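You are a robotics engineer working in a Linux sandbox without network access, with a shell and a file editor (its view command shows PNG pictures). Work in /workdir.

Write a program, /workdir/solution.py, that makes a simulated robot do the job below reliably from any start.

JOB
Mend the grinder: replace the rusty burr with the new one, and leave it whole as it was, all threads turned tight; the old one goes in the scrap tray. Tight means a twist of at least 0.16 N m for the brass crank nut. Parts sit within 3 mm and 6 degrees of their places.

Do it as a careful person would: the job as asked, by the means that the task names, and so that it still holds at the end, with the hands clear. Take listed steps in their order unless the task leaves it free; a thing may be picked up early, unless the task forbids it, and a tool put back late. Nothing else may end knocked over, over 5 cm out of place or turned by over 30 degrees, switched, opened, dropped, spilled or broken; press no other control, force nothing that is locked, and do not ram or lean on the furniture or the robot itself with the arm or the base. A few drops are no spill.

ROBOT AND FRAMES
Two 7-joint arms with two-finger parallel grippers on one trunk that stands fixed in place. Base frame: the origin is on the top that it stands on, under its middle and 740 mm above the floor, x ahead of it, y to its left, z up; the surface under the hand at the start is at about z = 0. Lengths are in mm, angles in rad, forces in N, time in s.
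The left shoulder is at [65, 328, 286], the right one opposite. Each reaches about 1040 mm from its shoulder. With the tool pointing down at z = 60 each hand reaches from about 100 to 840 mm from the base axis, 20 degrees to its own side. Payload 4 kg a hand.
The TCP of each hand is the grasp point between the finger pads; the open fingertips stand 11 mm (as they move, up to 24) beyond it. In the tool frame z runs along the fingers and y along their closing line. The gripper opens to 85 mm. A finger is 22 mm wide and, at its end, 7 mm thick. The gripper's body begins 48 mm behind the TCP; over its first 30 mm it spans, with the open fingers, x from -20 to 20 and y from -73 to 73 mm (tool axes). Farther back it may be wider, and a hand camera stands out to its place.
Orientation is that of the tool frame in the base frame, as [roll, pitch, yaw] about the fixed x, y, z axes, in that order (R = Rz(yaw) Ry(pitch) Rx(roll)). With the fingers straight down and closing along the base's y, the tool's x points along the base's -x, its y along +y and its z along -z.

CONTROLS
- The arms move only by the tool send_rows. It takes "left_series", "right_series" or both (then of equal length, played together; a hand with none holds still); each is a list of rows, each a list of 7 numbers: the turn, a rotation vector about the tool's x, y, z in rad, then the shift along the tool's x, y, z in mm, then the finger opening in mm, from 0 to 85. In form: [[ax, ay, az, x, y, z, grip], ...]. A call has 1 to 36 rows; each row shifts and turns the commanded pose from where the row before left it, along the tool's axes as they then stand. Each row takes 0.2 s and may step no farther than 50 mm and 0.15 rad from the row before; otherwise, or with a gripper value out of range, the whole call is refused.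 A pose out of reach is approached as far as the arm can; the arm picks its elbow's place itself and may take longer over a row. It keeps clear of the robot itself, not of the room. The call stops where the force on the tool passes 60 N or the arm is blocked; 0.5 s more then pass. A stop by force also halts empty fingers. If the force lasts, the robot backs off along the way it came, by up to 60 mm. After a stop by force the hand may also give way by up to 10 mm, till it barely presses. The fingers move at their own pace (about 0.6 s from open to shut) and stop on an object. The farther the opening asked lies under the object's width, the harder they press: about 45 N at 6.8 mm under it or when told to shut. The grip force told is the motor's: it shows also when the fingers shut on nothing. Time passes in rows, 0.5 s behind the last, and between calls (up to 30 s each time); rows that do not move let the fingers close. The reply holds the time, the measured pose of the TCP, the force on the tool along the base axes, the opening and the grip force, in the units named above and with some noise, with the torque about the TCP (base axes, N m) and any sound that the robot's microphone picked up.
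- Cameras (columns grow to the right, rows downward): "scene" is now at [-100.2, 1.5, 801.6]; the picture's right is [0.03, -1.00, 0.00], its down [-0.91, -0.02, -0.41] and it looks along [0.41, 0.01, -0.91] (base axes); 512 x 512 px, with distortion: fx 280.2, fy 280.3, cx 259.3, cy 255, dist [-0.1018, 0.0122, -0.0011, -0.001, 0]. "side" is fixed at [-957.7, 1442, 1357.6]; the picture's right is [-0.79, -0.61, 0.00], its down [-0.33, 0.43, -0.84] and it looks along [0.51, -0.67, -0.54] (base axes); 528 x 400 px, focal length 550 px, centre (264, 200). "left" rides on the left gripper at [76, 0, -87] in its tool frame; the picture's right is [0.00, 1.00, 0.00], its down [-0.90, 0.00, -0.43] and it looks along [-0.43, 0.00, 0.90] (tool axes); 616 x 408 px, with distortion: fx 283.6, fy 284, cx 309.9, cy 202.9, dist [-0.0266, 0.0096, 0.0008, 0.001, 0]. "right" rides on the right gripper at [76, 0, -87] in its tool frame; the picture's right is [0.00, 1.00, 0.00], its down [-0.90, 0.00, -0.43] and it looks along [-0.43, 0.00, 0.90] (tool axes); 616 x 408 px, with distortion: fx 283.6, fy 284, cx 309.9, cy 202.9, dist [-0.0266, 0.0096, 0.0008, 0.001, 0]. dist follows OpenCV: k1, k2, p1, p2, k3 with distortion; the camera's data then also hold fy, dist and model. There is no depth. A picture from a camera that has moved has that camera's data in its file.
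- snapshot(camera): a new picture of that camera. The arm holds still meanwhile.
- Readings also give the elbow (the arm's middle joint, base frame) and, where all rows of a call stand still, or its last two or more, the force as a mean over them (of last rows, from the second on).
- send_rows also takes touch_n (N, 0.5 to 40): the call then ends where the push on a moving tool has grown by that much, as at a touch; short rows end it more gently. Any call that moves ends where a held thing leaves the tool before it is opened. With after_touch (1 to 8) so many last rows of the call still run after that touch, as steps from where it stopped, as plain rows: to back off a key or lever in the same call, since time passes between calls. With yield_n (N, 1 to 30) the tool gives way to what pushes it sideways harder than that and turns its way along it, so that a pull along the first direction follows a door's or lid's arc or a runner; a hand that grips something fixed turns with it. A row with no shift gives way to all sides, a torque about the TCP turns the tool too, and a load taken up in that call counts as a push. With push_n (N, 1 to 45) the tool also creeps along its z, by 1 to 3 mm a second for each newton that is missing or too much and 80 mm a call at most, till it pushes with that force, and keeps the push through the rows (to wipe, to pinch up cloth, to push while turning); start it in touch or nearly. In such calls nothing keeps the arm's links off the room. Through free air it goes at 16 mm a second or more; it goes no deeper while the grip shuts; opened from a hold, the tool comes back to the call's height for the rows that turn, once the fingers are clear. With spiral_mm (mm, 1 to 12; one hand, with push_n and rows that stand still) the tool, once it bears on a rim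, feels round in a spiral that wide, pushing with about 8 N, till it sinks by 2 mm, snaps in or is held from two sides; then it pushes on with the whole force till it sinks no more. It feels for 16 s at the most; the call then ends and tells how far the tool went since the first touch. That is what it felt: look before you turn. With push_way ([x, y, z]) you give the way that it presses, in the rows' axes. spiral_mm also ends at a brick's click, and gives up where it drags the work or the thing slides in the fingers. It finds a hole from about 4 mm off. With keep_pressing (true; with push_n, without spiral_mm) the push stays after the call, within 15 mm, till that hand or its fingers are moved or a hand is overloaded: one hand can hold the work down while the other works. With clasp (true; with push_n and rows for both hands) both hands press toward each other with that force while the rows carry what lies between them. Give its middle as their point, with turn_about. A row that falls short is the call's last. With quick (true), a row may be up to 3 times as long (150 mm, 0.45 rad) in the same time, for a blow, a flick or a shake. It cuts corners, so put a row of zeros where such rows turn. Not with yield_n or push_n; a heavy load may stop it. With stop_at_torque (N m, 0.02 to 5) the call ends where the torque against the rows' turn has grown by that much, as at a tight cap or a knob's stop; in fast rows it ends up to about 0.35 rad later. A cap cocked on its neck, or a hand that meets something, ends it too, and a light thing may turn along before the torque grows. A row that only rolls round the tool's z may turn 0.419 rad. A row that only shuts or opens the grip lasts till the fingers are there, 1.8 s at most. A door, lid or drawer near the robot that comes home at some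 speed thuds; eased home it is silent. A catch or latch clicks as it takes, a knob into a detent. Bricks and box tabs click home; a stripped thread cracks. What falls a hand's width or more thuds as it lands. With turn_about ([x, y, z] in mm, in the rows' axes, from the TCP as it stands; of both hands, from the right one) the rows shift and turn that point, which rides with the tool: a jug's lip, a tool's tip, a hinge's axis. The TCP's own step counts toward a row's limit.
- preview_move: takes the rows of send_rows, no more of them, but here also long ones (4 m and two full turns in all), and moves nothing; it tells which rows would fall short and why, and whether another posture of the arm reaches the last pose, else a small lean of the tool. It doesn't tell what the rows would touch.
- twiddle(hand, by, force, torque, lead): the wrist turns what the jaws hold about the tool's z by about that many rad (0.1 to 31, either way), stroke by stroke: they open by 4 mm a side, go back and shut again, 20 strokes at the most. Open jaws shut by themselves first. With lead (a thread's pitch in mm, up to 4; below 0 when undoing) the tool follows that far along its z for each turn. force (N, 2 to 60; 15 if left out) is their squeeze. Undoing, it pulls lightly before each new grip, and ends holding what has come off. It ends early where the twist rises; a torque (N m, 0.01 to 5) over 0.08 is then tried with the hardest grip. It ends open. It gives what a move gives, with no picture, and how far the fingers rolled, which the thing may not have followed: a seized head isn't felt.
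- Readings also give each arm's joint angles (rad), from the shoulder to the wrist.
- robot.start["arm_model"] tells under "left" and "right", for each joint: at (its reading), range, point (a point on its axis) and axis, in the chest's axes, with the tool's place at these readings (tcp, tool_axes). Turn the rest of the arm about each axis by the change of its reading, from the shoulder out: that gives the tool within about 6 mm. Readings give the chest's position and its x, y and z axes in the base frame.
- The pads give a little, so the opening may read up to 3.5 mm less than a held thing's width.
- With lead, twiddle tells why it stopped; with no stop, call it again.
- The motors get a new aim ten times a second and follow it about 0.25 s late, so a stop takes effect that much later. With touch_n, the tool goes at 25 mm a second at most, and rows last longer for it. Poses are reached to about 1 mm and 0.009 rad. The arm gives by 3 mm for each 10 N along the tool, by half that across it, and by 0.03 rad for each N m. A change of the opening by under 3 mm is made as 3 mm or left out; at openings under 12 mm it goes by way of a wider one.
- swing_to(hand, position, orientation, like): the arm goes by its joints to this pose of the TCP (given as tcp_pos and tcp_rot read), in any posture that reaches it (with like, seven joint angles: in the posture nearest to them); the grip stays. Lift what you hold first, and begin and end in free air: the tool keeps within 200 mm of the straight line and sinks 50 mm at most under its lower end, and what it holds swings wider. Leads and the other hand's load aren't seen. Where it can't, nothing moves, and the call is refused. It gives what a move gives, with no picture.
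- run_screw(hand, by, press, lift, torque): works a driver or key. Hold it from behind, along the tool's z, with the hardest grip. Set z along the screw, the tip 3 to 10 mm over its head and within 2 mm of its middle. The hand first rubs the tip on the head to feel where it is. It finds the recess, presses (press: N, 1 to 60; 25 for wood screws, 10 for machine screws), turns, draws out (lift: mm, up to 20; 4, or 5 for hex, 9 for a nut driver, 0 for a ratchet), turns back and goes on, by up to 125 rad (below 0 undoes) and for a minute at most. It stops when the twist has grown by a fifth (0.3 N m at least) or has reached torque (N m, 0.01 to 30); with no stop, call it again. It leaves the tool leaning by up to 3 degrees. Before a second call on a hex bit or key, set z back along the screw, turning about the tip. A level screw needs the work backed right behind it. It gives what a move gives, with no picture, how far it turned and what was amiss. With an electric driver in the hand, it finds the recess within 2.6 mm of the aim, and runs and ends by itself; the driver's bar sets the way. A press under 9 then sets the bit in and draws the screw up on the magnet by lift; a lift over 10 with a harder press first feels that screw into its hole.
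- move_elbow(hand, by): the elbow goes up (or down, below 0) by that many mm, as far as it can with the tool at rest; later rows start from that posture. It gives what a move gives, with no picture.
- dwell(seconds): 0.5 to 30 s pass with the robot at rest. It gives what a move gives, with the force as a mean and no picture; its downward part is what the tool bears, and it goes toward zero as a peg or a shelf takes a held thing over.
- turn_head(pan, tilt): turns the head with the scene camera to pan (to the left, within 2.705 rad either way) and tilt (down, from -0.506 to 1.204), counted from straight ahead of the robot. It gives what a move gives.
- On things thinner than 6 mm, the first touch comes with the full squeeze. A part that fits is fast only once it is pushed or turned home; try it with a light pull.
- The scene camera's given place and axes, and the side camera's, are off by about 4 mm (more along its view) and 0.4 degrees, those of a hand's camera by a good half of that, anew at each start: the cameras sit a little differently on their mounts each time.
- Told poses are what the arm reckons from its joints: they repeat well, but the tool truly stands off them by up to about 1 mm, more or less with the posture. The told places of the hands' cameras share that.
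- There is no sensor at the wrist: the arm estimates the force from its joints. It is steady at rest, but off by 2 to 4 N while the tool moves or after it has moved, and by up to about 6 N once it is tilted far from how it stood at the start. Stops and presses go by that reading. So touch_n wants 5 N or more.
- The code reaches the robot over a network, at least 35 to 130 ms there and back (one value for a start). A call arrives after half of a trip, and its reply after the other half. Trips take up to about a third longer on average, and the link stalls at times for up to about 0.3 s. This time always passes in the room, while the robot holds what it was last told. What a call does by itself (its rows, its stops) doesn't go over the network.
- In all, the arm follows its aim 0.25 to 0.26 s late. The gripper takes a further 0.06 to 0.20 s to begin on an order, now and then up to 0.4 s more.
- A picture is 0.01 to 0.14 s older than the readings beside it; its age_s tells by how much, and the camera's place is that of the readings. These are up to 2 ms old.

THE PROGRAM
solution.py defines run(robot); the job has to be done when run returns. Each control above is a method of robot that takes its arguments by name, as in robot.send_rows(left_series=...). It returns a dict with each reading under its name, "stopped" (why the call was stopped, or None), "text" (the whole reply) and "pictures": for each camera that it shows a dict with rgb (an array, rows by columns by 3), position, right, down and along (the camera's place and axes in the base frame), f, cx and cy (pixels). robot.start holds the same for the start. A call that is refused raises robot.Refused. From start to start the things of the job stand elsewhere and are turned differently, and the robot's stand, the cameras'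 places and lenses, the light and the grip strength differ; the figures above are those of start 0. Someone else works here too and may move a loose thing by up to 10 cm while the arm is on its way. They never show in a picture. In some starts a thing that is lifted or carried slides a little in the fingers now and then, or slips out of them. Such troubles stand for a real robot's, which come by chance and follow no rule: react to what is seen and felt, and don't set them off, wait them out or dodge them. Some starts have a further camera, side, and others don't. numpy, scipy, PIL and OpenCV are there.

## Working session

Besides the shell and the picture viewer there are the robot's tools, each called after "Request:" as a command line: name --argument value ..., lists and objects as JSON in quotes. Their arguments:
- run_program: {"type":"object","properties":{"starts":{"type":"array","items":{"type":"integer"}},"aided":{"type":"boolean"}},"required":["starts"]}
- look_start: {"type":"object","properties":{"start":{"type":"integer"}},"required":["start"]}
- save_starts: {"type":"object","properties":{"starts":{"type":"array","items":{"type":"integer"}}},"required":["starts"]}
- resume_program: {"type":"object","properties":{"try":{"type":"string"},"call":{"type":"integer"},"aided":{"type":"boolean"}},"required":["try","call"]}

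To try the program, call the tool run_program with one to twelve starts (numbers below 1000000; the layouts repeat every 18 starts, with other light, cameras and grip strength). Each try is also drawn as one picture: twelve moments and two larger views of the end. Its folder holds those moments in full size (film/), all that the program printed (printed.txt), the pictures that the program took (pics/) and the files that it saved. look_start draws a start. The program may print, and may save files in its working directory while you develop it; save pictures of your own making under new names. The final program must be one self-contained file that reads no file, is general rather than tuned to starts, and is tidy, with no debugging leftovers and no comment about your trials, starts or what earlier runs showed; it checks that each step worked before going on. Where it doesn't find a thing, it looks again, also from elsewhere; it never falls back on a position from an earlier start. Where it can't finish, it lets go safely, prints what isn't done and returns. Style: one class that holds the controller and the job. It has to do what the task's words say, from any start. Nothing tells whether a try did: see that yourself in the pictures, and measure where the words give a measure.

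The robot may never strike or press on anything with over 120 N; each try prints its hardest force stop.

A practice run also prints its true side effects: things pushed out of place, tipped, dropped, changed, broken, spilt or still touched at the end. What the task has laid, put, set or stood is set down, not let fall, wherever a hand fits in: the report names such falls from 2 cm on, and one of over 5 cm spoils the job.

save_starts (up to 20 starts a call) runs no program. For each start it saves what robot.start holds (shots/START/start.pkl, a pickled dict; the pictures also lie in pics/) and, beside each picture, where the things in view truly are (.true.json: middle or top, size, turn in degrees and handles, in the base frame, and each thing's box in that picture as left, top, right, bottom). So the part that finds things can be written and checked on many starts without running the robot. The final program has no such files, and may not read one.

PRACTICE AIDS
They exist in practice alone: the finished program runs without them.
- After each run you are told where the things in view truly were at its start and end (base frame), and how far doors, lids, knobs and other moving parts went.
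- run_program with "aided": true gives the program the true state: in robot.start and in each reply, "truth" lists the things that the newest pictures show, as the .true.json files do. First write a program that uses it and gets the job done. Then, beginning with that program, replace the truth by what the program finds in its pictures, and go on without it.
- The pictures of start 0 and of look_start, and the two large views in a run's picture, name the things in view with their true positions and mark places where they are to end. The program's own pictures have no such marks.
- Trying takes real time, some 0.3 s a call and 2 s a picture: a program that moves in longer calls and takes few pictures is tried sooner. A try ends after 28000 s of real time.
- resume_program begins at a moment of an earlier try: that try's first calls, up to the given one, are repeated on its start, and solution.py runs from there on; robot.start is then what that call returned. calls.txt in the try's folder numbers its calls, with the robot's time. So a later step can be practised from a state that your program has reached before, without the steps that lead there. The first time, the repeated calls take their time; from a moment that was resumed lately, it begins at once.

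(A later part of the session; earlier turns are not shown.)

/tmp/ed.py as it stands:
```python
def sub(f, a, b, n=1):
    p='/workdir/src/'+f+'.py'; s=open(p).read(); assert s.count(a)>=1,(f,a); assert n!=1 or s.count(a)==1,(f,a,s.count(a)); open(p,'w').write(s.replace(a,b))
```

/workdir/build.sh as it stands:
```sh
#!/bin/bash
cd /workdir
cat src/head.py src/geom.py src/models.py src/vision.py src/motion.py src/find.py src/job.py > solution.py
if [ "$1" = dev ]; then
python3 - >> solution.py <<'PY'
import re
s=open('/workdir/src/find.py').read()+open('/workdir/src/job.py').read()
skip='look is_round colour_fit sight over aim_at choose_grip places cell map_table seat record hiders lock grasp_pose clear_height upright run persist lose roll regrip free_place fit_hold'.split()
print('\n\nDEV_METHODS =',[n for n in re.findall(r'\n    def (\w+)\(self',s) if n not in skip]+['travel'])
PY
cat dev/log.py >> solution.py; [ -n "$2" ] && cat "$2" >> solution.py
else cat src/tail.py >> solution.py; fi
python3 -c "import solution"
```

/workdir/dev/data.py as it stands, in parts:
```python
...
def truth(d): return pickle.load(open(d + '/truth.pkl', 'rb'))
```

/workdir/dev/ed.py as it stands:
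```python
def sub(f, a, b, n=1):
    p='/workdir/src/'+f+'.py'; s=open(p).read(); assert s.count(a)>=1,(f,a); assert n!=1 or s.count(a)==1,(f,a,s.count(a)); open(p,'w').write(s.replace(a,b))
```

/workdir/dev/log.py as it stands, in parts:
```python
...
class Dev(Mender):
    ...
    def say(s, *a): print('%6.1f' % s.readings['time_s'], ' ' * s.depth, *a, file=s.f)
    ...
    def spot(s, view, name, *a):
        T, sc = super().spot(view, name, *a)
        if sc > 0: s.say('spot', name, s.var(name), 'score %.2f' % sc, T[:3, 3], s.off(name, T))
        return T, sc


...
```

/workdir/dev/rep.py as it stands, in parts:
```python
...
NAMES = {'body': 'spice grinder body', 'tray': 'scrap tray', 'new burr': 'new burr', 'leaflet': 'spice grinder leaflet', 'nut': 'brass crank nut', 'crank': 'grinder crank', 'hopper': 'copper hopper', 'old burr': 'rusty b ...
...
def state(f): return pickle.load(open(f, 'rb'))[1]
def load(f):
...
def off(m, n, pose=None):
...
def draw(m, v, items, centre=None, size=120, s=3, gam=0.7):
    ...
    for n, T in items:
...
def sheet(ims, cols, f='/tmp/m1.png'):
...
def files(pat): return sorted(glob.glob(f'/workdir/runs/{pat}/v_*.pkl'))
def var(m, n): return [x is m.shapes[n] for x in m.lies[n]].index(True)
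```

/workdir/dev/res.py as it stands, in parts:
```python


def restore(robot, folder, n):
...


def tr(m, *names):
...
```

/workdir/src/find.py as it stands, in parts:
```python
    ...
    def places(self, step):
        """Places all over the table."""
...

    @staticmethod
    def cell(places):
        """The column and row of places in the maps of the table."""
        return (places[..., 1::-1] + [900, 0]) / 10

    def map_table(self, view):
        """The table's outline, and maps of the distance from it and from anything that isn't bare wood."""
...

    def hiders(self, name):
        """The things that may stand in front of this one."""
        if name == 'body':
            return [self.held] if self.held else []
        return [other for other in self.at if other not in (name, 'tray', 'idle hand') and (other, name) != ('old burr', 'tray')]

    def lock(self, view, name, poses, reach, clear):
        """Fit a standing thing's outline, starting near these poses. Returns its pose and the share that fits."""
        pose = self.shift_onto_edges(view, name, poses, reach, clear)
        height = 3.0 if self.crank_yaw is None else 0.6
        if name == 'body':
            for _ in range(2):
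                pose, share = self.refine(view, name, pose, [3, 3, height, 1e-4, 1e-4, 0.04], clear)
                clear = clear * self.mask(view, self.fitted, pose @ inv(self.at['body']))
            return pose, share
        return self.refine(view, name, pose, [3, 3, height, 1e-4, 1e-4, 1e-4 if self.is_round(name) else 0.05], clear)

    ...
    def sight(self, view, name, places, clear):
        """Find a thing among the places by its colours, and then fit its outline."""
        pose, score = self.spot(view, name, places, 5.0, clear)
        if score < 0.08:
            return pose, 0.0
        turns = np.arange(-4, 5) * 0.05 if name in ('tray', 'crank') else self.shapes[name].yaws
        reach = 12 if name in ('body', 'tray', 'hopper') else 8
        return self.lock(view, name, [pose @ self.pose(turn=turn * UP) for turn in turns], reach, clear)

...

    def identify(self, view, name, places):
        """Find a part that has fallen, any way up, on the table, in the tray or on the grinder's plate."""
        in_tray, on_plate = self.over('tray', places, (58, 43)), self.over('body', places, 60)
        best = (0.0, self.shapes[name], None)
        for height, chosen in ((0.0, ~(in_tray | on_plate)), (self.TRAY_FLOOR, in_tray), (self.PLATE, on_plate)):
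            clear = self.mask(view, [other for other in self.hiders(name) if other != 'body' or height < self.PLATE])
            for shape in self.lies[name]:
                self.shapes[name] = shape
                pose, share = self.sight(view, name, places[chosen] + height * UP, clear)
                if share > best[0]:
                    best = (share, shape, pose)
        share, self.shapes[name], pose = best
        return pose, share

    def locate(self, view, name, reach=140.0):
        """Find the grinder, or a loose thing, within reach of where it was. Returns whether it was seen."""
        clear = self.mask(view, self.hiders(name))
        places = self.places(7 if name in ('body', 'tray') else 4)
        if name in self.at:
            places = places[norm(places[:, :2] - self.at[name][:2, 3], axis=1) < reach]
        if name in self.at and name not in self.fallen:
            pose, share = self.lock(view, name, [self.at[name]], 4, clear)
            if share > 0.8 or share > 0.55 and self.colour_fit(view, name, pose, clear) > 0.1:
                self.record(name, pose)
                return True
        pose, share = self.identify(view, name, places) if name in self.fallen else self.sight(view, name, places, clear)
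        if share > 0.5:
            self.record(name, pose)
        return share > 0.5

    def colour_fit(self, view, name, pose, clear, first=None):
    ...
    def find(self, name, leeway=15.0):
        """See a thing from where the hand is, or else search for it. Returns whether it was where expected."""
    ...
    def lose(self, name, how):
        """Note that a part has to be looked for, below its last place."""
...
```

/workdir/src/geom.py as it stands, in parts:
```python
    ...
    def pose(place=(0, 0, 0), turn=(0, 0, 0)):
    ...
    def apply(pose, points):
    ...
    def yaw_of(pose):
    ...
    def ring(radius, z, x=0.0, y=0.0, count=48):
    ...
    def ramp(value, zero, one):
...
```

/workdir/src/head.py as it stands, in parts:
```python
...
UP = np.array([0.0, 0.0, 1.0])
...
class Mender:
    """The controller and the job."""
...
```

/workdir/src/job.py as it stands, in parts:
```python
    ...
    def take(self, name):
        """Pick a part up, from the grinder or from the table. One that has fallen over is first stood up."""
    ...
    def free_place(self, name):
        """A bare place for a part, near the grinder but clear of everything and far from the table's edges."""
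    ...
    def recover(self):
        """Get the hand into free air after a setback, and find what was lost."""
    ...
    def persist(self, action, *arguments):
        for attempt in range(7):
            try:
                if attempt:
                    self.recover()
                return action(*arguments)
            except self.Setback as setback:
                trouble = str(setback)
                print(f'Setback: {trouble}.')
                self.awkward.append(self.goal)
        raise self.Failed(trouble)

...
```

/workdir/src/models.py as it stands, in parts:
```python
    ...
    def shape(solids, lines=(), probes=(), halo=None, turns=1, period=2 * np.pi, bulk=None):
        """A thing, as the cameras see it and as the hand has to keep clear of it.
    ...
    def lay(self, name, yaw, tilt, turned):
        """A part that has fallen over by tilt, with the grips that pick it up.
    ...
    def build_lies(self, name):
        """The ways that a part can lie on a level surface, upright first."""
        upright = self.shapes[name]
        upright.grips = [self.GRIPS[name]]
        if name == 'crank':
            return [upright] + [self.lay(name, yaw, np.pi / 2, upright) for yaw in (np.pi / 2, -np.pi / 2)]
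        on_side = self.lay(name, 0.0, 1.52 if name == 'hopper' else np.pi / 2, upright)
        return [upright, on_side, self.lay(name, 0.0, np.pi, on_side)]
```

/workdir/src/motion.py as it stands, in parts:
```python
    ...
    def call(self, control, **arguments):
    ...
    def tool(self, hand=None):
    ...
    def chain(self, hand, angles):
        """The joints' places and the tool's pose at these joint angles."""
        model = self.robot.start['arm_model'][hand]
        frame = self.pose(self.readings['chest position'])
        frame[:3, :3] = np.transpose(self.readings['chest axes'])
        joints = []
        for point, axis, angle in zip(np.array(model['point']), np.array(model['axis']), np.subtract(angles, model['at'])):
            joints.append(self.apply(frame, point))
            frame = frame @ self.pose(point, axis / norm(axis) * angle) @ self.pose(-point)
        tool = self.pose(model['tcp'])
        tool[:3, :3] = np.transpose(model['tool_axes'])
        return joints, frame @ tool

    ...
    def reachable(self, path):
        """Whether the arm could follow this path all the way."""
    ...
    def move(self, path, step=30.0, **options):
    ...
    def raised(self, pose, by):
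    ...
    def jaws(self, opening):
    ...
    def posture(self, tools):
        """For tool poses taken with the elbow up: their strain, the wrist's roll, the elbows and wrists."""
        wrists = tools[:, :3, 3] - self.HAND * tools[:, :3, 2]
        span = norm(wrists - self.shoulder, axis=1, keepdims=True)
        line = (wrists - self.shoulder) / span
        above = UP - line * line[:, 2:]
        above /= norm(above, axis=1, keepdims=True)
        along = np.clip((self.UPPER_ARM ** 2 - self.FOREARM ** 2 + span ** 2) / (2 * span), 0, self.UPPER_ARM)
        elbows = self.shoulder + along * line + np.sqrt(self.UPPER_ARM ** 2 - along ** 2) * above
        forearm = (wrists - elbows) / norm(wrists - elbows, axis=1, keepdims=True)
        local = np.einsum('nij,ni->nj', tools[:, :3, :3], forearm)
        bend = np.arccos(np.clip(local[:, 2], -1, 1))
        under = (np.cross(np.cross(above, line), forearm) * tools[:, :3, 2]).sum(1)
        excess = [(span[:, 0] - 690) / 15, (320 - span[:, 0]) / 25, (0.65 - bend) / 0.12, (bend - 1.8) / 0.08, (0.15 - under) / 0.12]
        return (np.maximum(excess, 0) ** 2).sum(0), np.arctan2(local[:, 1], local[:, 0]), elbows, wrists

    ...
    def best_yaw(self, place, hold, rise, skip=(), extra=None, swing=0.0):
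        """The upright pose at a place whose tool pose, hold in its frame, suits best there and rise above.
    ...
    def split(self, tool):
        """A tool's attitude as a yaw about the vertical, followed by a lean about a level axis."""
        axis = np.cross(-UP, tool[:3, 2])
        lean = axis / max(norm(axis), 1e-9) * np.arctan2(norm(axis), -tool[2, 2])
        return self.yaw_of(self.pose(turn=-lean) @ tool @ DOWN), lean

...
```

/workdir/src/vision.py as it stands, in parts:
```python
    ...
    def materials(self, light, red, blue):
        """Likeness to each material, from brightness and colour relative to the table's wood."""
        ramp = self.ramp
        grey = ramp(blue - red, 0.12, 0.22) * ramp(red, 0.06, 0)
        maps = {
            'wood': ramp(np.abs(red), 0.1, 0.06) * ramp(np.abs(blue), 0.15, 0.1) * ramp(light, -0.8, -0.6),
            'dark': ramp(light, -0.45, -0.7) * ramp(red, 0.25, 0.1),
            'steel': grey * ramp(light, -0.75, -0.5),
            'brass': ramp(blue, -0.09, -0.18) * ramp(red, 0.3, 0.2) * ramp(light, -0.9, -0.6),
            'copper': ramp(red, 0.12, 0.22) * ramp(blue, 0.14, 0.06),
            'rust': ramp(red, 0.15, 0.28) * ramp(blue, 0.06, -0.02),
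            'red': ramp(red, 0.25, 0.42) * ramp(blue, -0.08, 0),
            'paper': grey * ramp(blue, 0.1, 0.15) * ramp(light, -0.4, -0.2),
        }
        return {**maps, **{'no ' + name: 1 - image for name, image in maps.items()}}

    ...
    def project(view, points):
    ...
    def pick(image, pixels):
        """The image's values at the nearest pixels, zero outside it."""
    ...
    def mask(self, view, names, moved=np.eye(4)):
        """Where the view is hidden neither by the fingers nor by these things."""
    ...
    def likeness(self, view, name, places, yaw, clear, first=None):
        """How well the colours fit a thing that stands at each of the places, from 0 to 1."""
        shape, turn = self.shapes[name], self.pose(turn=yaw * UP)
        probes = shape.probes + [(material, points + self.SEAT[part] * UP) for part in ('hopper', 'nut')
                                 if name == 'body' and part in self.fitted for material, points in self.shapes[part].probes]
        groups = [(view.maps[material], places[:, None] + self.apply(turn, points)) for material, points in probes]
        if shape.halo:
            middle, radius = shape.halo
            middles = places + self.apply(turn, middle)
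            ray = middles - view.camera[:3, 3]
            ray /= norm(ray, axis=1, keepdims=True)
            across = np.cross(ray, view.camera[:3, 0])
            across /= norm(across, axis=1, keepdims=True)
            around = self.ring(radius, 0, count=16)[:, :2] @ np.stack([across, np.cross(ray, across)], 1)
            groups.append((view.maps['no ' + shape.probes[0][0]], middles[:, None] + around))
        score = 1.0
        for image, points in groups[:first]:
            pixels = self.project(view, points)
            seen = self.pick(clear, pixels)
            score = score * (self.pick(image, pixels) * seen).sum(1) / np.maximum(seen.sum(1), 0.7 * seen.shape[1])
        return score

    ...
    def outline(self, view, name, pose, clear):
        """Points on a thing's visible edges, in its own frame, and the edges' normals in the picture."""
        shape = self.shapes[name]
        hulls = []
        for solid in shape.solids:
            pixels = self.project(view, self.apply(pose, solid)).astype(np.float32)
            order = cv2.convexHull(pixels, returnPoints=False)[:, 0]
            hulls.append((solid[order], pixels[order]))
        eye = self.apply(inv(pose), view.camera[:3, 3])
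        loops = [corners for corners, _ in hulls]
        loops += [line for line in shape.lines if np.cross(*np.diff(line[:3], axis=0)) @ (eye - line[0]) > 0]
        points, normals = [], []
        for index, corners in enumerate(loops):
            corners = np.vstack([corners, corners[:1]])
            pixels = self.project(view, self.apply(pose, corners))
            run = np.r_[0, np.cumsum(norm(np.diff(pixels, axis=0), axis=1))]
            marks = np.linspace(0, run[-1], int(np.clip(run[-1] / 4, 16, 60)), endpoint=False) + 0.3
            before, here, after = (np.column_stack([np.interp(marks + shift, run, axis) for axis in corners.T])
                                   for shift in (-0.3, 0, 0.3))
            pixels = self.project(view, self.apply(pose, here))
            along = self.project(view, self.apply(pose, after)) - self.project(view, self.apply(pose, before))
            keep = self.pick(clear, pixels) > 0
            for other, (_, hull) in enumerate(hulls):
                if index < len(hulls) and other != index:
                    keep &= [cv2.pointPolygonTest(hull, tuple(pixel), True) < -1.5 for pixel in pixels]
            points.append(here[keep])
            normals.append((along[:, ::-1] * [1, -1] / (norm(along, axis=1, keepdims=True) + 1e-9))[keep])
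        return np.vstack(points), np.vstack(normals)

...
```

```bash
cd /workdir && head -30 runs/032_start4/log.txt | grep -e MOVED -e unreach | cut -c1-250; grep unreach runs/032_start4/log.txt | sed 's/  */ /g' | cut -c1-250 | tail -2; cat > /tmp/a.py <<'E'
exec(open('/workdir/dev/rep.py').read())
ims=[]
for n in (1,2,3,4,5,6,8,9):
    m,v=load('/workdir/runs/032_start4/v_%03d.pkl'%n)
    t=m.truth[NAMES['nut']]; m.locate(v,'nut',np.inf); print(n,t['centre'],t['yaw'],var(m,'nut'),np.degrees(m.yaw_of(m.at['nut'])).round())
    ims.append(draw(m,v,[('nut',m.at['nut'])],t['centre'],75,4))
sheet(ims,4)
E
python3 /tmp/a.py
```

```text
 171.8   !! MOVED brass crank nut [536.0, -208.0, 206.0] -> [475.0, -54.0, 15.0] -163.0 90
 177.4    ! unreachable [372.8  13.8 270. ] [483.5 -47.5  97.1] z [-0.56, -0.09, -0.83] 9 row 8 (row 8: joint 6 at its end (1 is at the shoulder); short by 13.0 mm and 0.087 rad; another posture of the arm reaches the las
 308.8 ! unreachable [469.2 -37.4 239.3] [510.9 -37.3 97.1] z [-0.53, -0.2, -0.83] 13 row 10, 11, 12, 13 (row 10: joint 6 at its end (1 is at the shoulder); short by 3.0 mm and 0.122 rad; another posture of the arm re
 308.8 ! unreachable [469.2 -37.4 240. ] [510.9 -37.3 97.1] z [-0.53, -0.2, -0.83] 13 row 10, 11, 12, 13 (row 10: joint 6 at its end (1 is at the shoulder); short by 4.0 mm and 0.122 rad; another posture of the arm re
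1 [475.0, -54.0, 15.0] -163.0 1 -171.0
2 [475.0, -54.0, 15.0] -163.0 1 -73.0
3 [475.0, -54.0, 15.0] -163.0 1 -157.0
4 [475.0, -54.0, 15.0] -163.0 1 -73.0
5 [475.0, -54.0, 15.0] -163.0 0 -73.0
6 [475.0, -54.0, 15.0] -163.0 1 -71.0
8 [475.0, -54.0, 15.0] -163.0 1 -74.0
9 [475.0, -54.0, 15.0] -163.0 1 -154.0
```

View /tmp/m1.png

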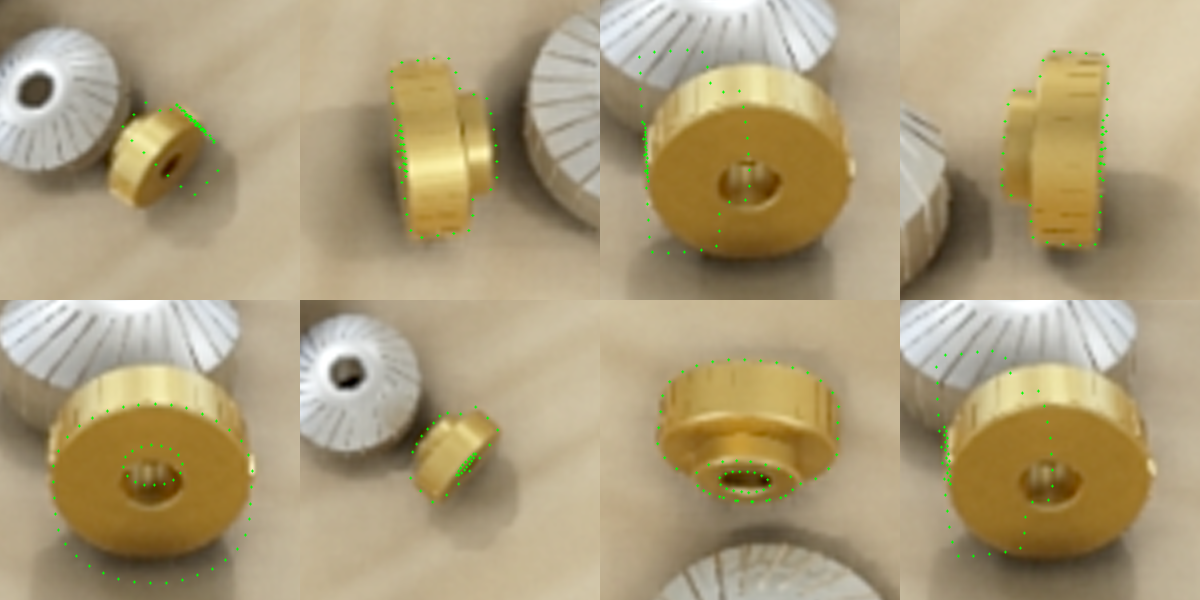

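```bash
cd /workdir && python3 - <<'E'
exec(open('/tmp/ed.py').read())
sub('vision','''        loops += [line for line in shape.lines if np.cross(*np.diff(line[:3], axis=0)) @ (eye - line[0]) > 0]
''','''        loops += [line for line in shape.lines
                  if self.unit(np.cross(*np.diff(line[:3], axis=0))) @ self.unit(eye - line[0]) > 0.25]
''')
sub('geom','''    @staticmethod
    def yaw_of(''','''    @staticmethod
    def unit(vectors):
        return vectors / (norm(vectors, axis=-1, keepdims=True) + 1e-9)

    @staticmethod
    def yaw_of(''')
sub('vision','''            ray = middles - view.camera[:3, 3]
            ray /= norm(ray, axis=1, keepdims=True)
            across = np.cross(ray, view.camera[:3, 0])
            across /= norm(across, axis=1, keepdims=True)
''','''            ray = self.unit(middles - view.camera[:3, 3])
            across = self.unit(np.cross(ray, view.camera[:3, 0]))
''')
sub('vision',"(along[:, ::-1] * [1, -1] / (norm(along, axis=1, keepdims=True) + 1e-9))[keep]","self.unit(along[keep, ::-1] * [1, -1])")
sub('motion','''        above = UP - line * line[:, 2:]
        above /= norm(above, axis=1, keepdims=True)
''','''        above = self.unit(UP - line * line[:, 2:])
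''')
sub('motion',"(wrists - elbows) / norm(wrists - elbows, axis=1, keepdims=True)","self.unit(wrists - elbows)")
sub('motion',"axis / norm(axis) * angle","self.unit(axis) * angle")
sub('motion',"axis / max(norm(axis), 1e-9) * np","self.unit(axis) * np")
s=open('/workdir/src/find.py').read()
a=s.index('    def hiders('); b=s.index('    def lock(')
s=s[:a]+'''    def hiders(self, view, name):
        """The things that may stand in front of this one, or be taken for it: all but those just behind it."""
        if name == 'body':
            return [self.held] if self.held else []
        others = [other for other in self.at if other not in (name, 'tray', 'idle hand')]
        if name == 'tray':
            return [other for other in others if other != 'old burr' or self.held]
        if name not in self.at:
            return others
        place = self.at[name][:3, 3]
        away = self.unit((place - view.camera[:3, 3]) * [1, 1, 0])
        corners = {other: self.apply(self.at[other], np.vstack(self.shapes[other].bulk)) - place for other in others}
        return [other for other in others if (corners[other] @ away).min() < 0 or norm(corners[other], axis=1).min() > 90]

'''+s[b:]
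s=s.replace('self.hiders(name)','self.hiders(view, name)')
open('/workdir/src/find.py','w').write(s)
sub('job','for attempt in range(7):','for attempt in range(10):')
E
git diff --no-index src_bak2/find.py src/find.py | grep -n "old burr" ; cat > /tmp/a.py <<'E'
exec(open('/workdir/dev/rep.py').read())
orig=Mender.lock
def lock(s,view,name,*a):
    T,sh=orig(s,view,name,*a); print('   v%d z%.0f %.2f'%(var(s,name),T[2,3],sh),end=''); return T,sh
Mender.lock=lock
for f in files('032_start4')[:22]:
    m,v=load(f)
    m.locate(v,'nut',140); print(' |',f[-7:],var(m,'nut'),np.degrees(m.yaw_of(m.at['nut'])).round(),off(m,'nut'),int(v.camera[2,3]))
E
python3 /tmp/a.py
```

```text
   v0 z-0 0.34   v1 z0 0.43   v2 z-0 0.48 | 001.pkl 2 0.0 [-102.2   67.9   -7.5] 362
   v0 z-0 0.30   v1 z-0 0.67   v2 z0 0.34 | 002.pkl 1 -72.0 [0.3 1.3 0.1] 190
   v0 z0 0.38   v1 z-0 0.44   v2 z-0 0.33 | 003.pkl 1 -73.0 [0.3 0.6 0. ] 129
   v0 z-0 0.26   v1 z-0 0.82   v2 z-0 0.29 | 004.pkl 1 -73.0 [-1.   0.8  0.1] 130
   v0 z-0 0.49   v1 z-0 0.29   v2 z-0 0.31 | 005.pkl 0 -73.0 [-1.6  3.3 -7.5] 130
   v0 z0 0.42   v1 z0 0.62   v2 z0 0.48 | 006.pkl 1 -71.0 [-0.7  1.1  0.1] 362
   v0 z0 0.43   v1 z-0 0.90   v2 z-0 0.30 | 007.pkl 1 -72.0 [-0.1  0.4 -0.1] 129
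   v0 z0 0.37   v1 z-0 0.68   v2 z-0 0.33 | 008.pkl 1 -74.0 [-0.6  1.2  0.1] 187
   v0 z0 0.34   v1 z-0 0.49   v2 z0 0.40 | 009.pkl 1 -74.0 [-0.6  1.2  0.1] 128
   v0 z-0 0.31   v1 z-0 0.78   v2 z-0 0.31 | 010.pkl 1 -73.0 [-0.9  0.8  0.1] 128
   v0 z-0 0.27   v1 z-0 0.88   v2 z0 0.35 | 011.pkl 1 -70.0 [-0.   0.3 -0.1] 128
   v0 z0 0.37   v1 z0 0.73   v2 z-0 0.28 | 012.pkl 1 -74.0 [-0.4  1.5  0.1] 189
   v0 z0 0.43   v1 z-0 0.43   v2 z0 0.32 | 013.pkl 1 -74.0 [-0.4  1.5  0.1] 128
   v0 z-0 0.40   v1 z-0 0.95   v2 z0 0.45 | 014.pkl 1 -72.0 [0.5 1.3 0. ] 188
   v0 z-0 0.50   v1 z-0 0.56   v2 z-0 0.35 | 015.pkl 1 -177.0 [2.7 1.1 0. ] 128
   v0 z0 0.34   v1 z-0 0.84   v2 z0 0.25 | 016.pkl 1 -72.0 [-0.5  1.   0. ] 128
   v0 z0 0.38   v1 z0 0.37   v2 z-0 0.38 | 017.pkl 2 -72.0 [-1.2  3.4 -7.5] 129
   v0 z0 0.37   v1 z-0 0.88   v2 z-0 0.36 | 018.pkl 1 -73.0 [-0.3  1.1  0.1] 190
   v0 z0 0.47   v1 z0 0.41   v2 z-0 0.40 | 019.pkl 0 -73.0 [-1.   3.5 -7.5] 130
   v0 z-0 0.34   v1 z-0 0.94   v2 z0 0.30 | 020.pkl 1 -73.0 [0.1 1.3 0.1] 190
   v0 z0 0.30   v1 z0 0.51   v2 z-0 0.29 | 021.pkl 1 -178.0 [2.7 1.6 0.1] 130
   v0 z-0 0.39   v1 z-0 0.88   v2 z-0 0.42 | 022.pkl 1 -71.0 [-0.1  1.3  0. ] 187bash: git: command not found
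```

```bash
cd /workdir && python3 - <<'E'
exec(open('/tmp/ed.py').read())
sub('find',"other != 'old burr' or self.held]","other != 'old burr']")
E
cat > /tmp/a.py <<'E'
exec(open('/workdir/dev/rep.py').read())
ims=[]
for n in (3,5,13,1):
    m,v=load('/workdir/runs/032_start4/v_%03d.pkl'%n)
    m.shapes['nut']=m.lies['nut'][1]; m.at['nut']=m.pose((474,-50.8,0),np.radians(-72)*UP)
    h=m.hiders(v,'nut'); clear=m.mask(v,h)
    T,sh=m.lock(v,'nut',[m.at['nut']],4,clear); print(h,T[:3,3],sh)
    P=m.places(4); P=P[norm(P[:,:2]-[474,-51],axis=1)<140]
    S,sc=m.spot(v,'nut',P,5,clear); print('  spot',S[:3,3],sc)
    ims.append(draw(m,v,[('nut',T)],(475,-54,15),75,4))
    v.rgb=(np.dstack([v.maps['brass'],clear,v.maps['wood']])*255).astype(np.uint8)
    ims.append(draw(m,v,[],(475,-54,15),150,2))
sheet(ims,4)
E
python3 /tmp/a.py
```

```text
['leaflet', 'old burr', 'hopper', 'crank'] [474.2 -50.9  -0.2] 0.9144932035758958
  spot [489.2 -49.2   0. ] 0.80883306
['leaflet', 'old burr', 'hopper', 'crank'] [473.8 -51.1  -0.1] 0.9141523967870373
  spot [489.2 -49.2   0. ] 0.7776452
['leaflet', 'old burr', 'hopper', 'crank'] [474.  -51.1  -0.1] 0.9501863390305121
  spot [488.  -49.2   0. ] 0.7598654
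['leaflet', 'old burr', 'hopper', 'crank'] [474.2 -49.9  -0. ] 0.8064605939271993
  spot [472.8 -56.9   0. ] 1.0
```

View /tmp/m1.png

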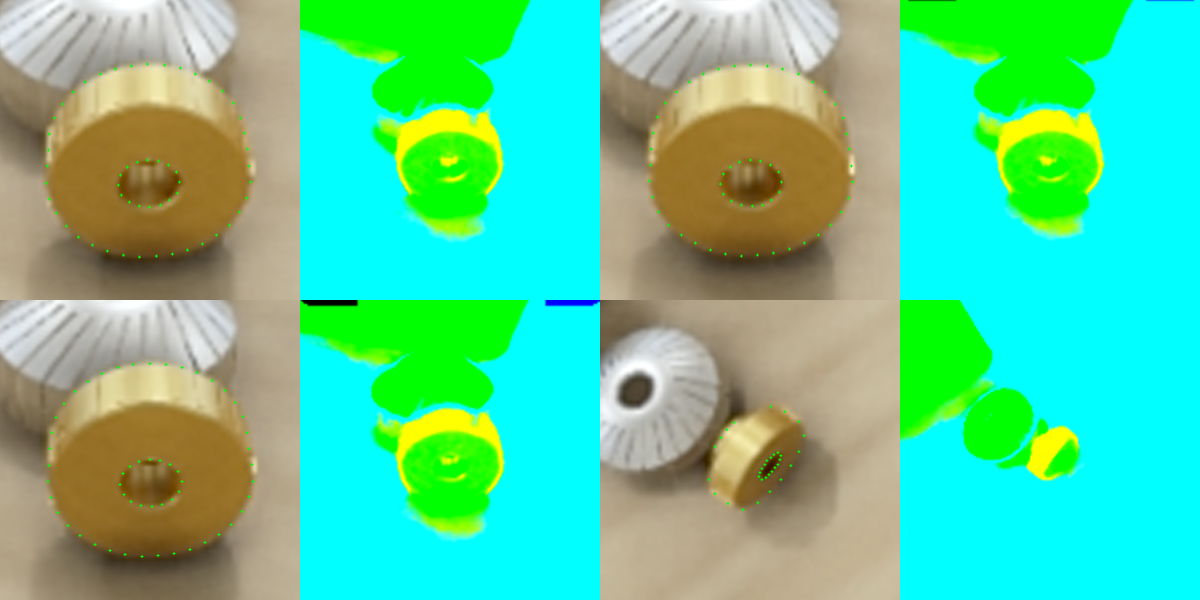

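```bash
cd /workdir && cat > /tmp/a.py <<'E'
exec(open('/workdir/dev/rep.py').read())
keep={}
orig=Mender.materials
def mat(s,l,r,b): keep['t']=np.dstack([l,r,b]); return orig(s,l,r,b)
Mender.materials=mat
np.set_printoptions(precision=2)
def show(tag,m,v,P):
    x=m.pick(keep['t'],m.project(v,P)); print(tag,np.percentile(x,10,axis=0),np.median(x,0),np.percentile(x,90,axis=0))
m,v=load('/workdir/runs/032_start4/v_003.pkl'); T=m.pose((474.2,-50.9,0),np.radians(-72)*UP)@m.lies['nut'][1].lie
show('nut face',m,v,m.apply(T,m.ring(10,15)))
for run in ('029_start5','029_start12','029_start15','029_start1','029_start7'):
  done=set()
  for f in files(run):
    st=state(f)
    for name,P in (('old burr',Mender.ring(15,18)),('hopper',np.vstack([Mender.ring(24,10),Mender.ring(24,55)])),('nut',Mender.ring(10,14)),('crank',Mender.ring(6,30,72))):
        t=st['truth'].get(NAMES[name])
        if name in done or st['tool'] is None or not t or t['centre'][2]>40 or st['held'] or name not in st['at'] or norm(st['tool'][:2,3]-t['centre'][:2])>30: continue
        m,v=load(f); done.add(name); show(run[4:]+' '+name,m,v,m.apply(m.at[name],P))
E
python3 /tmp/a.py | sort -k2,2 -s
```

```text
start5 crank [-0.59  0.09 -0.71] [-0.17  0.18 -0.48] [ 0.11  0.28 -0.26]
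start12 crank [-0.45  0.03 -0.55] [-0.11  0.12 -0.34] [ 0.09  0.24 -0.16]
start15 crank [-0.17  0.02 -0.41] [ 0.01  0.1  -0.29] [ 0.17  0.17 -0.14]
start1 crank [-0.48  0.08 -0.55] [-0.05  0.15 -0.36] [ 0.17  0.23 -0.19]
start7 crank [-0.37  0.08 -0.56] [-0.04  0.15 -0.38] [ 0.17  0.22 -0.21]
nut face [-0.87  0.29 -1.03] [-0.69  0.29 -1.01] [-0.64  0.31 -0.98]
start5 hopper [-2.34  0.44 -0.68] [-1.73  0.73 -0.2 ] [-0.97  1.11  0.09]
start12 hopper [-2.29  0.44 -0.79] [-1.34  0.64 -0.5 ] [-0.66  1.23 -0.29]
start15 hopper [-2.41  0.44 -0.87] [-1.56  0.71 -0.38] [-0.68  1.25 -0.15]
start1 hopper [-2.32  0.43 -0.71] [-1.82  0.79 -0.39] [-0.93  1.16 -0.19]
start7 hopper [-2.3   0.43 -0.72] [-1.46  0.67 -0.36] [-0.65  1.09 -0.19]
start5 nut [-0.4   0.1  -0.64] [-0.29  0.12 -0.59] [-0.2   0.14 -0.55]
start12 nut [-0.39  0.09 -0.57] [-0.27  0.12 -0.51] [-0.17  0.14 -0.47]
start15 nut [-0.3   0.06 -0.53] [-0.17  0.09 -0.48] [-0.06  0.12 -0.44]
start1 nut [-0.33  0.07 -0.55] [-0.14  0.09 -0.47] [-0.03  0.11 -0.43]
start7 nut [-0.17  0.05 -0.54] [-0.02  0.07 -0.48] [ 0.07  0.1  -0.45]
start5 old burr [-1.45  0.52 -0.3 ] [-1.11  0.61 -0.21] [-0.82  0.7  -0.17]
start12 old burr [-1.1   0.52 -0.29] [-1.04  0.95  0.05] [-0.67  1.    0.09]
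start15 old burr [-1.01  0.49 -0.32] [-0.83  0.53 -0.27] [-0.63  0.58 -0.22]
start1 old burr [-1.31  0.48 -0.28] [-0.95  0.56 -0.22] [-0.64  0.65 -0.18]
start7 old burr [-1.16  0.49 -0.31] [-0.86  0.54 -0.24] [-0.68  0.62 -0.21]
```

```bash
cd /workdir && python3 - <<'E'
exec(open('/tmp/ed.py').read())
sub('vision',"ramp(red, 0.3, 0.2) * ramp(light, -0.9, -0.6)","ramp(red + 0.15 * blue, 0.26, 0.17) * ramp(light, -1.1, -0.75)")
sub('find','''    def identify(self, view, name, places):
        """Find a part that has fallen, any way up, on the table, in the tray or on the grinder's plate."""
''','''    def identify(self, view, name, places, pose, share):
        """Look for a better fit than this of a fallen part: any way up, on the table, in the tray or on the grinder."""
''')
sub('find',"best = (0.0, self.shapes[name], None)","best = (share, self.shapes[name], pose)")
s=open('/workdir/src/find.py').read()
a=s.index("        if name in self.at:\n            places = places[norm"); b=s.index("        if share > 0.5:\n            self.record")
s=s[:a]+'''        pose, share = None, 0.0
        if name in self.at:
            places = places[norm(places[:, :2] - self.at[name][:2, 3], axis=1) < reach]
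            pose, share = self.lock(view, name, [self.at[name]], 4, clear)
        if name in self.fallen:
            pose, share = self.identify(view, name, places, pose, share)
        elif share < 0.55 or share < 0.8 and self.colour_fit(view, name, pose, clear) < 0.1:
            pose, share = self.sight(view, name, places, clear)
'''+s[b:]
s=s.replace("reach = 12 if name in ('body', 'tray', 'hopper') else 8","reach = 12 if name in ('body', 'tray', 'hopper', *self.fallen) else 8")
open('/workdir/src/find.py','w').write(s)
E
cat > /tmp/a.py <<'E'
exec(open('/workdir/dev/rep.py').read())
orig=Mender.lock
def lock(s,view,name,*a):
    T,sh=orig(s,view,name,*a); print('   v%d z%.0f %.2f'%(var(s,name),T[2,3],sh),end=''); return T,sh
Mender.lock=lock
for f in files('032_start4')[:22:2]:
    m,v=load(f)
    m.locate(v,'nut',140); print(' |',f[-7:],var(m,'nut'),np.degrees(m.yaw_of(m.at['nut'])).round(),off(m,'nut'),int(v.camera[2,3]))
E
python3 /tmp/a.py; cat > /tmp/x.py <<'E'

def run(robot):
    name = 'nut'
    m = restore(robot, '029_start4', 8)
    m.at[name] = m.tool() @ m.hold
    try: m.lose(name, 'fell')
    except m.Setback: pass
    try:
        m.recover()
        m.persist(m.remove, name)
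        print(tr(m, name))
        for k in range(3):
            m.take(name)
            m.move([m.raised(m.aim, 20)])
            m.held = None; m.jaws(50); m.call('dwell', seconds=1.0)
            break
    except Exception as e: print('EXC', repr(e)); m.say('!! EXC', traceback.format_exc())
    print(tr(m, name))
E
sed -i '/for k in range(3)/,/break/d' /tmp/x.py; cat dev/res.py /tmp/x.py > /tmp/x2.py; ./build.sh dev /tmp/x2.py
```

```text
   v0 z-0 0.04   v0 z0 0.55   v1 z-0 0.30   v2 z-0 0.51 | 001.pkl 0 0.0 [-1.9  6.3 -7.5] 362
   v1 z-0 0.92   v0 z0 0.45   v1 z-0 0.90   v2 z0 0.32 | 003.pkl 1 -73.0 [-0.   0.6 -0.1] 129
   v1 z-0 0.90   v0 z0 0.51   v1 z-0 0.91   v2 z0 0.39 | 005.pkl 1 -72.0 [-0.4  0.6 -0. ] 130
   v1 z-0 0.90   v0 z0 0.42   v1 z-0 0.90   v2 z-0 0.26 | 007.pkl 1 -72.0 [-0.1  0.4 -0.1] 129
   v1 z-0 0.91   v0 z0 0.49   v1 z-0 0.91   v2 z0 0.35 | 009.pkl 1 -74.0 [-0.2  0.6 -0. ] 128
   v1 z-0 0.86   v0 z-0 0.42   v1 z-0 0.85   v2 z0 0.33 | 011.pkl 1 -72.0 [-0.2  0.4  0. ] 128
   v1 z-0 0.95   v0 z0 0.43   v1 z-0 0.95   v2 z0 0.31 | 013.pkl 1 -74.0 [-0.3  0.5 -0. ] 128
   v1 z-0 0.87   v0 z0 0.49   v1 z-0 0.83   v2 z-0 0.38 | 015.pkl 1 -72.0 [-0.1  0.5 -0.1] 128
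   v1 z-0 0.88   v0 z-0 0.56   v1 z-0 0.88   v2 z0 0.34 | 017.pkl 1 -72.0 [-0.2  0.7  0. ] 129
   v1 z-0 0.95   v0 z0 0.43   v1 z-0 0.95   v2 z-0 0.32 | 019.pkl 1 -72.0 [-0.2  0.6  0.1] 130
   v1 z-0 0.84   v0 z0 0.37   v1 z-0 0.85   v2 z0 0.39 | 021.pkl 1 -74.0 [-0.3  0.7 -0. ] 130
```

Request:
resume_program --try "029_start4" --call 101 --aided true

```text
start 4: the program ran to its end; ended at 219 s after 26 calls; force stops 0; side effects: none; picture: runs/033_start4/film.png
truly, at the start (base frame, mm): spice grinder body middle [537.0, -209.0, 86.0], turned -3.0 degrees; new burr middle [491.0, -90.0, 11.0], turned -62.0 degrees; copper hopper middle [537.0, -209.0, 105.0], turned -3.0 degrees; grinder crank middle [575.0, -211.0, 162.0], turned -3.0 degrees; brass crank nut middle [537.0, -209.0, 166.0], turned -3.0 degrees; rusty burr middle [537.0, -209.0, 86.0], turned -3.0 degrees; scrap tray top [825.0, -56.0, 4.0], turned 8.0 degrees; spice grinder leaflet middle [730.0, 181.0, 133.0], turned 6.0 degrees; scrap tray middle [825.0, -56.0, 11.0], turned 8.0 degrees
truly, at the end (base frame, mm): spice grinder body middle [537.0, -209.0, 86.0], turned -3.0 degrees; new burr middle [491.0, -90.0, 11.0], turned -62.0 degrees; copper hopper middle [537.0, -209.0, 105.0], turned -3.0 degrees; grinder crank middle [575.0, -211.0, 162.0], turned -3.0 degrees; brass crank nut middle [376.0, 14.0, 8.0], turned 125.0 degrees; scrap tray top [825.0, -56.0, 4.0], turned 8.0 degrees; spice grinder leaflet middle [730.0, 181.0, 133.0], turned 6.0 degrees
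nut [376.0, 14.0, 8.0] y125.0 t0
nut [376.0, 14.0, 8.0] y125.0 t0
```

```bash
cd /workdir && cat > dev/drop.py <<'E'


def drop_tests(m, names, seed):
    rng = np.random.default_rng(seed)
    for name in names:
        t0 = m.readings['time_s']
        try:
            m.persist(m.take, name)
            place = m.free_place(name)
            tool = m.raised(m.best_yaw(place, inv(m.hold), 100) @ inv(m.hold), 150)
            m.persist(m.travel, tool)
            lean = m.GRIPS[name].lean
            turn = (rng.uniform(-0.7, 0.7), rng.uniform(-0.6, 0.9) - lean, 0) if name != 'crank' else (rng.choice([-0.8, 0.8]), rng.uniform(-0.4, 0.4), 0)
            goal = m.aim @ m.pose(turn=turn)
            if m.reachable([goal]): m.move([goal])
            m.held = None; m.jaws(m.grip.wide); m.call('dwell', seconds=2.0)
            try: m.lose(name, 'fell')
            except m.Setback: pass
            m.say('DROPPED', name)
            try: m.recover()
            except m.Setback as e: print('recover:', e)
            fell = tr(m, name)
            m.persist(m.remove, name)
            print('DROP', fell, '->', tr(m, name), int(m.readings['time_s'] - t0), 's')
        except (m.Failed, m.Setback) as e:
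            print('DROP FAILED', name, e, tr(m, name)); m.lost = None
            if m.held: return
            m.recover()
E
grep " 267.5 s" runs/029_start5/calls.txt; cat > /tmp/x.py <<'E'

def run(robot):
    m = restore(robot, '029_start5', 15)
    try: drop_tests(m, ['crank', 'new burr', 'hopper', 'nut'], 1)
    except Exception as e: print('EXC', repr(e)); m.say('!! EXC', traceback.format_exc())
E
cat dev/res.py dev/drop.py /tmp/x.py > /tmp/x2.py; ./build.sh dev /tmp/x2.py
```

```text
147 267.5 s send_rows
```

Request:
resume_program --try "029_start5" --call 147 --aided true

```text
start 5: the program ran to its end; ended at 1880 s after 749 calls; force stops 0; side effects: sm hopper was dropped, not set down; sm burr was dropped, not set down; sm nut was dropped, not set down; picture: runs/034_start5/film.png
truly, at the start (base frame, mm): spice grinder body middle [628.0, -125.0, 86.0], turned 13.0 degrees; new burr middle [695.0, 25.0, 11.0], turned 155.0 degrees; copper hopper middle [628.0, -125.0, 105.0], turned 13.0 degrees; grinder crank middle [665.0, -116.0, 162.0], turned 13.0 degrees; brass crank nut middle [628.0, -125.0, 166.0], turned 13.0 degrees; scrap tray top [807.0, -100.0, 4.0], turned 11.0 degrees
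truly, at the end (base frame, mm): spice grinder body middle [628.0, -125.0, 86.0], turned 13.0 degrees; new burr middle [480.0, -254.0, 11.0], turned -108.0 degrees; copper hopper middle [450.0, -105.0, 33.0], turned 1.0 degrees; grinder crank middle [457.0, 45.0, 14.0], turned -97.0 degrees; brass crank nut middle [677.0, -285.0, 8.0], turned 53.0 degrees; rusty burr middle [628.0, -125.0, 86.0], turned 13.0 degrees; scrap tray top [807.0, -100.0, 4.0], turned 11.0 degrees; scrap tray middle [807.0, -100.0, 11.0], turned 11.0 degrees
Setback: the crank does not stay in its place.
Setback: the crank does not stay in its place.
Setback: the crank does not stay in its place.
Setback: the crank does not stay in its place.
Setback: the crank does not stay in its place.
Setback: the crank does not stay in its place.
Setback: the crank does not stay in its place.
Setback: the crank does not stay in its place.
Setback: the crank does not stay in its place.
Setback: the crank does not stay in its place.
DROP FAILED crank the crank does not stay in its place crank [457.0, 45.0, 14.0] y-97.0 t75
DROP new burr [421.0, -249.0, 11.0] y-88.0 t0 -> new burr [480.0, -254.0, 11.0] y-108.0 t0 95 s
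DROP hopper [535.0, -188.0, 33.0] y62.0 t180 -> hopper [450.0, -105.0, 33.0] y1.0 t0 167 s
DROP nut [676.0, -296.0, 8.0] y63.0 t0 -> nut [677.0, -285.0, 8.0] y53.0 t0 68 s
```

```bash
cd /workdir && grep -e IDENT -e DROPPED -e GRIP -e "unreach" -e "SLID" runs/034_start5/log.txt | sed 's/  */ /g' | cut -c1-120 | awk 'NR<9 || $1>1500'; cat > /tmp/a.py <<'E'
exec(open('/workdir/dev/rep.py').read())
ims=[]
for n in (4,5,6,7):
    m,v=load('/workdir/runs/034_start5/v_%03d.pkl'%n)
    t=m.truth[NAMES['crank']]; m.locate(v,'crank',np.inf)
    ims.append(draw(m,v,[('crank',m.at['crank'])],t['centre'],150,2))
sheet(ims,4)
E
python3 /tmp/a.py
```

```text
 292.5 DROPPED crank
 301.4 IDENT crank 0.65 variant 2 est-true [ 1.1 -0.9 -2. ] tilt 75
 316.4 IDENT crank 0.51 variant 2 est-true [-2.1 3. -2.2] tilt 75
 321.6 IDENT crank 0.40 variant 2 est-true [-0.7 3.8 -2.4] tilt 75
 328.0 IDENT crank 0.79 variant 2 est-true [-0.1 -0.7 -1.9] tilt 75
 341.2 IDENT crank 0.53 variant 2 est-true [-2.7 2.8 -2.1] tilt 75
 349.5 IDENT crank 0.34 variant 2 est-true [-1.3 2.9 -2.2] tilt 75
 355.9 IDENT crank 0.75 variant 2 est-true [ 0.1 -1.2 -2. ] tilt 75
1509.8 IDENT crank 0.41 variant 2 est-true [-2.6 1.2 -2. ] tilt 75
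1519.7 IDENT crank 0.66 variant 2 est-true [-0.2 0.3 -1.9] tilt 75
1535.5 IDENT crank 0.39 variant 2 est-true [-2.6 1.2 -1.9] tilt 75
1545.3 IDENT crank 0.73 variant 2 est-true [ 0.2 0.7 -1.9] tilt 75
1595.6 DROPPED new burr
1607.4 IDENT new burr 0.75 variant 0 est-true [-0.7 -0.1 -0. ] tilt 0
1621.9 IDENT new burr 0.96 variant 0 est-true [-0.2 -0.3 0.3] tilt 0
1626.7 IDENT new burr 0.83 variant 0 est-true [ 0.1 -0.3 0.9] tilt 0
1668.9 DROPPED hopper
1674.6 IDENT hopper 0.71 variant 0 est-true [-0.6 1.2 -0.1] tilt 180
1685.2 IDENT hopper 0.51 variant 0 est-true [ 0.9 -1.5 -0.1] tilt 180
1691.6 IDENT hopper 0.38 variant 0 est-true [-1. 1.1 0.2] tilt 180
1696.3 IDENT hopper 0.56 variant 2 est-true [-1.2 1.3 -0.1] tilt 180
1711.1 IDENT hopper 0.62 variant 2 est-true [-0.5 -0.2 -0.7] tilt 180
1719.5 IDENT hopper 0.64 variant 2 est-true [-0.1 -0.3 0.2] tilt 180
1724.0 GRIP -0.6 0.0
1744.7 IDENT hopper 0.69 variant 1 est-true [ 0.4 -0.3 -0.6] tilt 88
1750.6 IDENT hopper 0.57 variant 1 est-true [ 0.3 -0.8 -1.2] tilt 88
1757.7 IDENT hopper 0.80 variant 1 est-true [ 0.7 -0.5 -0.5] tilt 88
1762.2 GRIP -0.6 0.0
1780.8 IDENT hopper 1.00 variant 0 est-true [ 0.4 -1. 0.4] tilt 0
1788.3 IDENT hopper 0.85 variant 0 est-true [ 0.7 -0.8 0.5] tilt 0
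1793.7 IDENT hopper 0.77 variant 0 est-true [ 0.5 -0.9 1. ] tilt 0
1839.1 DROPPED nut
1846.5 IDENT nut 0.81 variant 0 est-true [-0.9 -0.8 -0.6] tilt 0
1858.4 IDENT nut 0.81 variant 0 est-true [-0.7 -0.7 -0.6] tilt 0
1863.2 IDENT nut 0.84 variant 0 est-true [-0.7 -0.5 -0.4] tilt 0
```

View /tmp/m1.png

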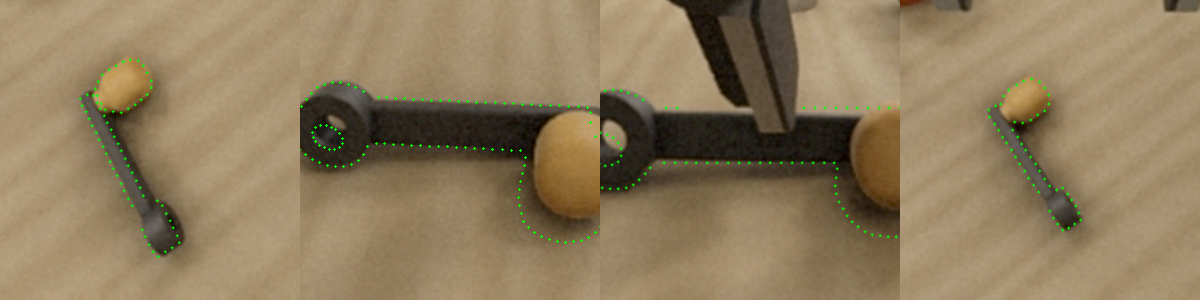

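```bash
cd /workdir && python3 - <<'E'
exec(open('/tmp/ed.py').read())
sub('models','''            return [upright] + [self.lay(name, yaw, np.pi / 2, upright) for yaw in (np.pi / 2, -np.pi / 2)]
''','''            return [upright] + [self.lay(name, yaw, tilt, upright)
                                for yaw in (np.pi / 2, -np.pi / 2) for tilt in (np.pi / 2, 1.31)]
''')
E
grep -e PIC runs/034_start5/log.txt | awk '$1>1670 && $1<1765 {printf "%s:%s ", $1,$NF}'; cat > /tmp/a.py <<'E'
exec(open('/workdir/dev/rep.py').read())
ims=[]
for n in (4,5,6,7):
    m,v=load('/workdir/runs/034_start5/v_%03d.pkl'%n); m.shapes['crank']=m.lies['crank'][0]
    t=m.truth[NAMES['crank']]; pose,sh=m.identify(v,'crank',m.places(4),None,0); print(var(m,'crank'),sh,off(m,'crank',pose))
    ims.append(draw(m,v,[('crank',pose)],t['centre'],150,2))
k=0
for f in files('034_start5')[-30:]:
    st=state(f); t=st['truth'][NAMES['hopper']]
    if t['tilt']>5 and not st['held']:
        k+=1
        if k==3: continue
        m,v=load(f); m.shapes['hopper']=m.lies['hopper'][2 if t['tilt']>100 else 1]
        pose=m.pose(np.multiply(t['centre'],[1,1,0]),m.yaw_of(m.at['hopper'])*UP)
        pose,sh=m.lock(v,'hopper',[pose],4,v.clear); print(f[-7:],sh)
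        ims.append(draw(m,v,[('hopper',pose)],t['centre'],150,2))
sheet(ims,4)
E
python3 /tmp/a.py;  cat > /tmp/x.py <<'E'

def run(robot):
    name = 'old burr'
    m = restore(robot, '029_start12', 30)
    m.at[name] = m.tool() @ m.hold
    try: m.lose(name, 'fell')
    except m.Setback: pass
    try:
        m.recover()
        m.persist(m.remove, name)
    except Exception as e: print('EXC', repr(e)); m.say('!! EXC', traceback.format_exc())
    print(tr(m, name))
E
cat dev/res.py /tmp/x.py > /tmp/x2.py; ./build.sh dev /tmp/x2.py
```

```text
1674.6:143 1685.2:144 1691.6:145 1696.3:146 1711.1:147 1719.5:148 1744.7:149 1750.6:150 1757.7:151 4 0.7120899879317363 [-0.4  0.2  2.2]
4 0.5255144161823573 [-2.7  1.5  2.5]
4 0.47950697965099437 [136.7 -90.9  73.9]
3 0.7931476128504957 [-0.1 -0.7 -1.9]
143.pkl 0.49382947376908987
144.pkl 0.48334184850109924
146.pkl 0.5913880135714245
147.pkl 0.5473631257617598
148.pkl 0.519260895913127
149.pkl 0.6579420816730799
150.pkl 0.59493243828986
151.pkl 0.7659022885934164
```

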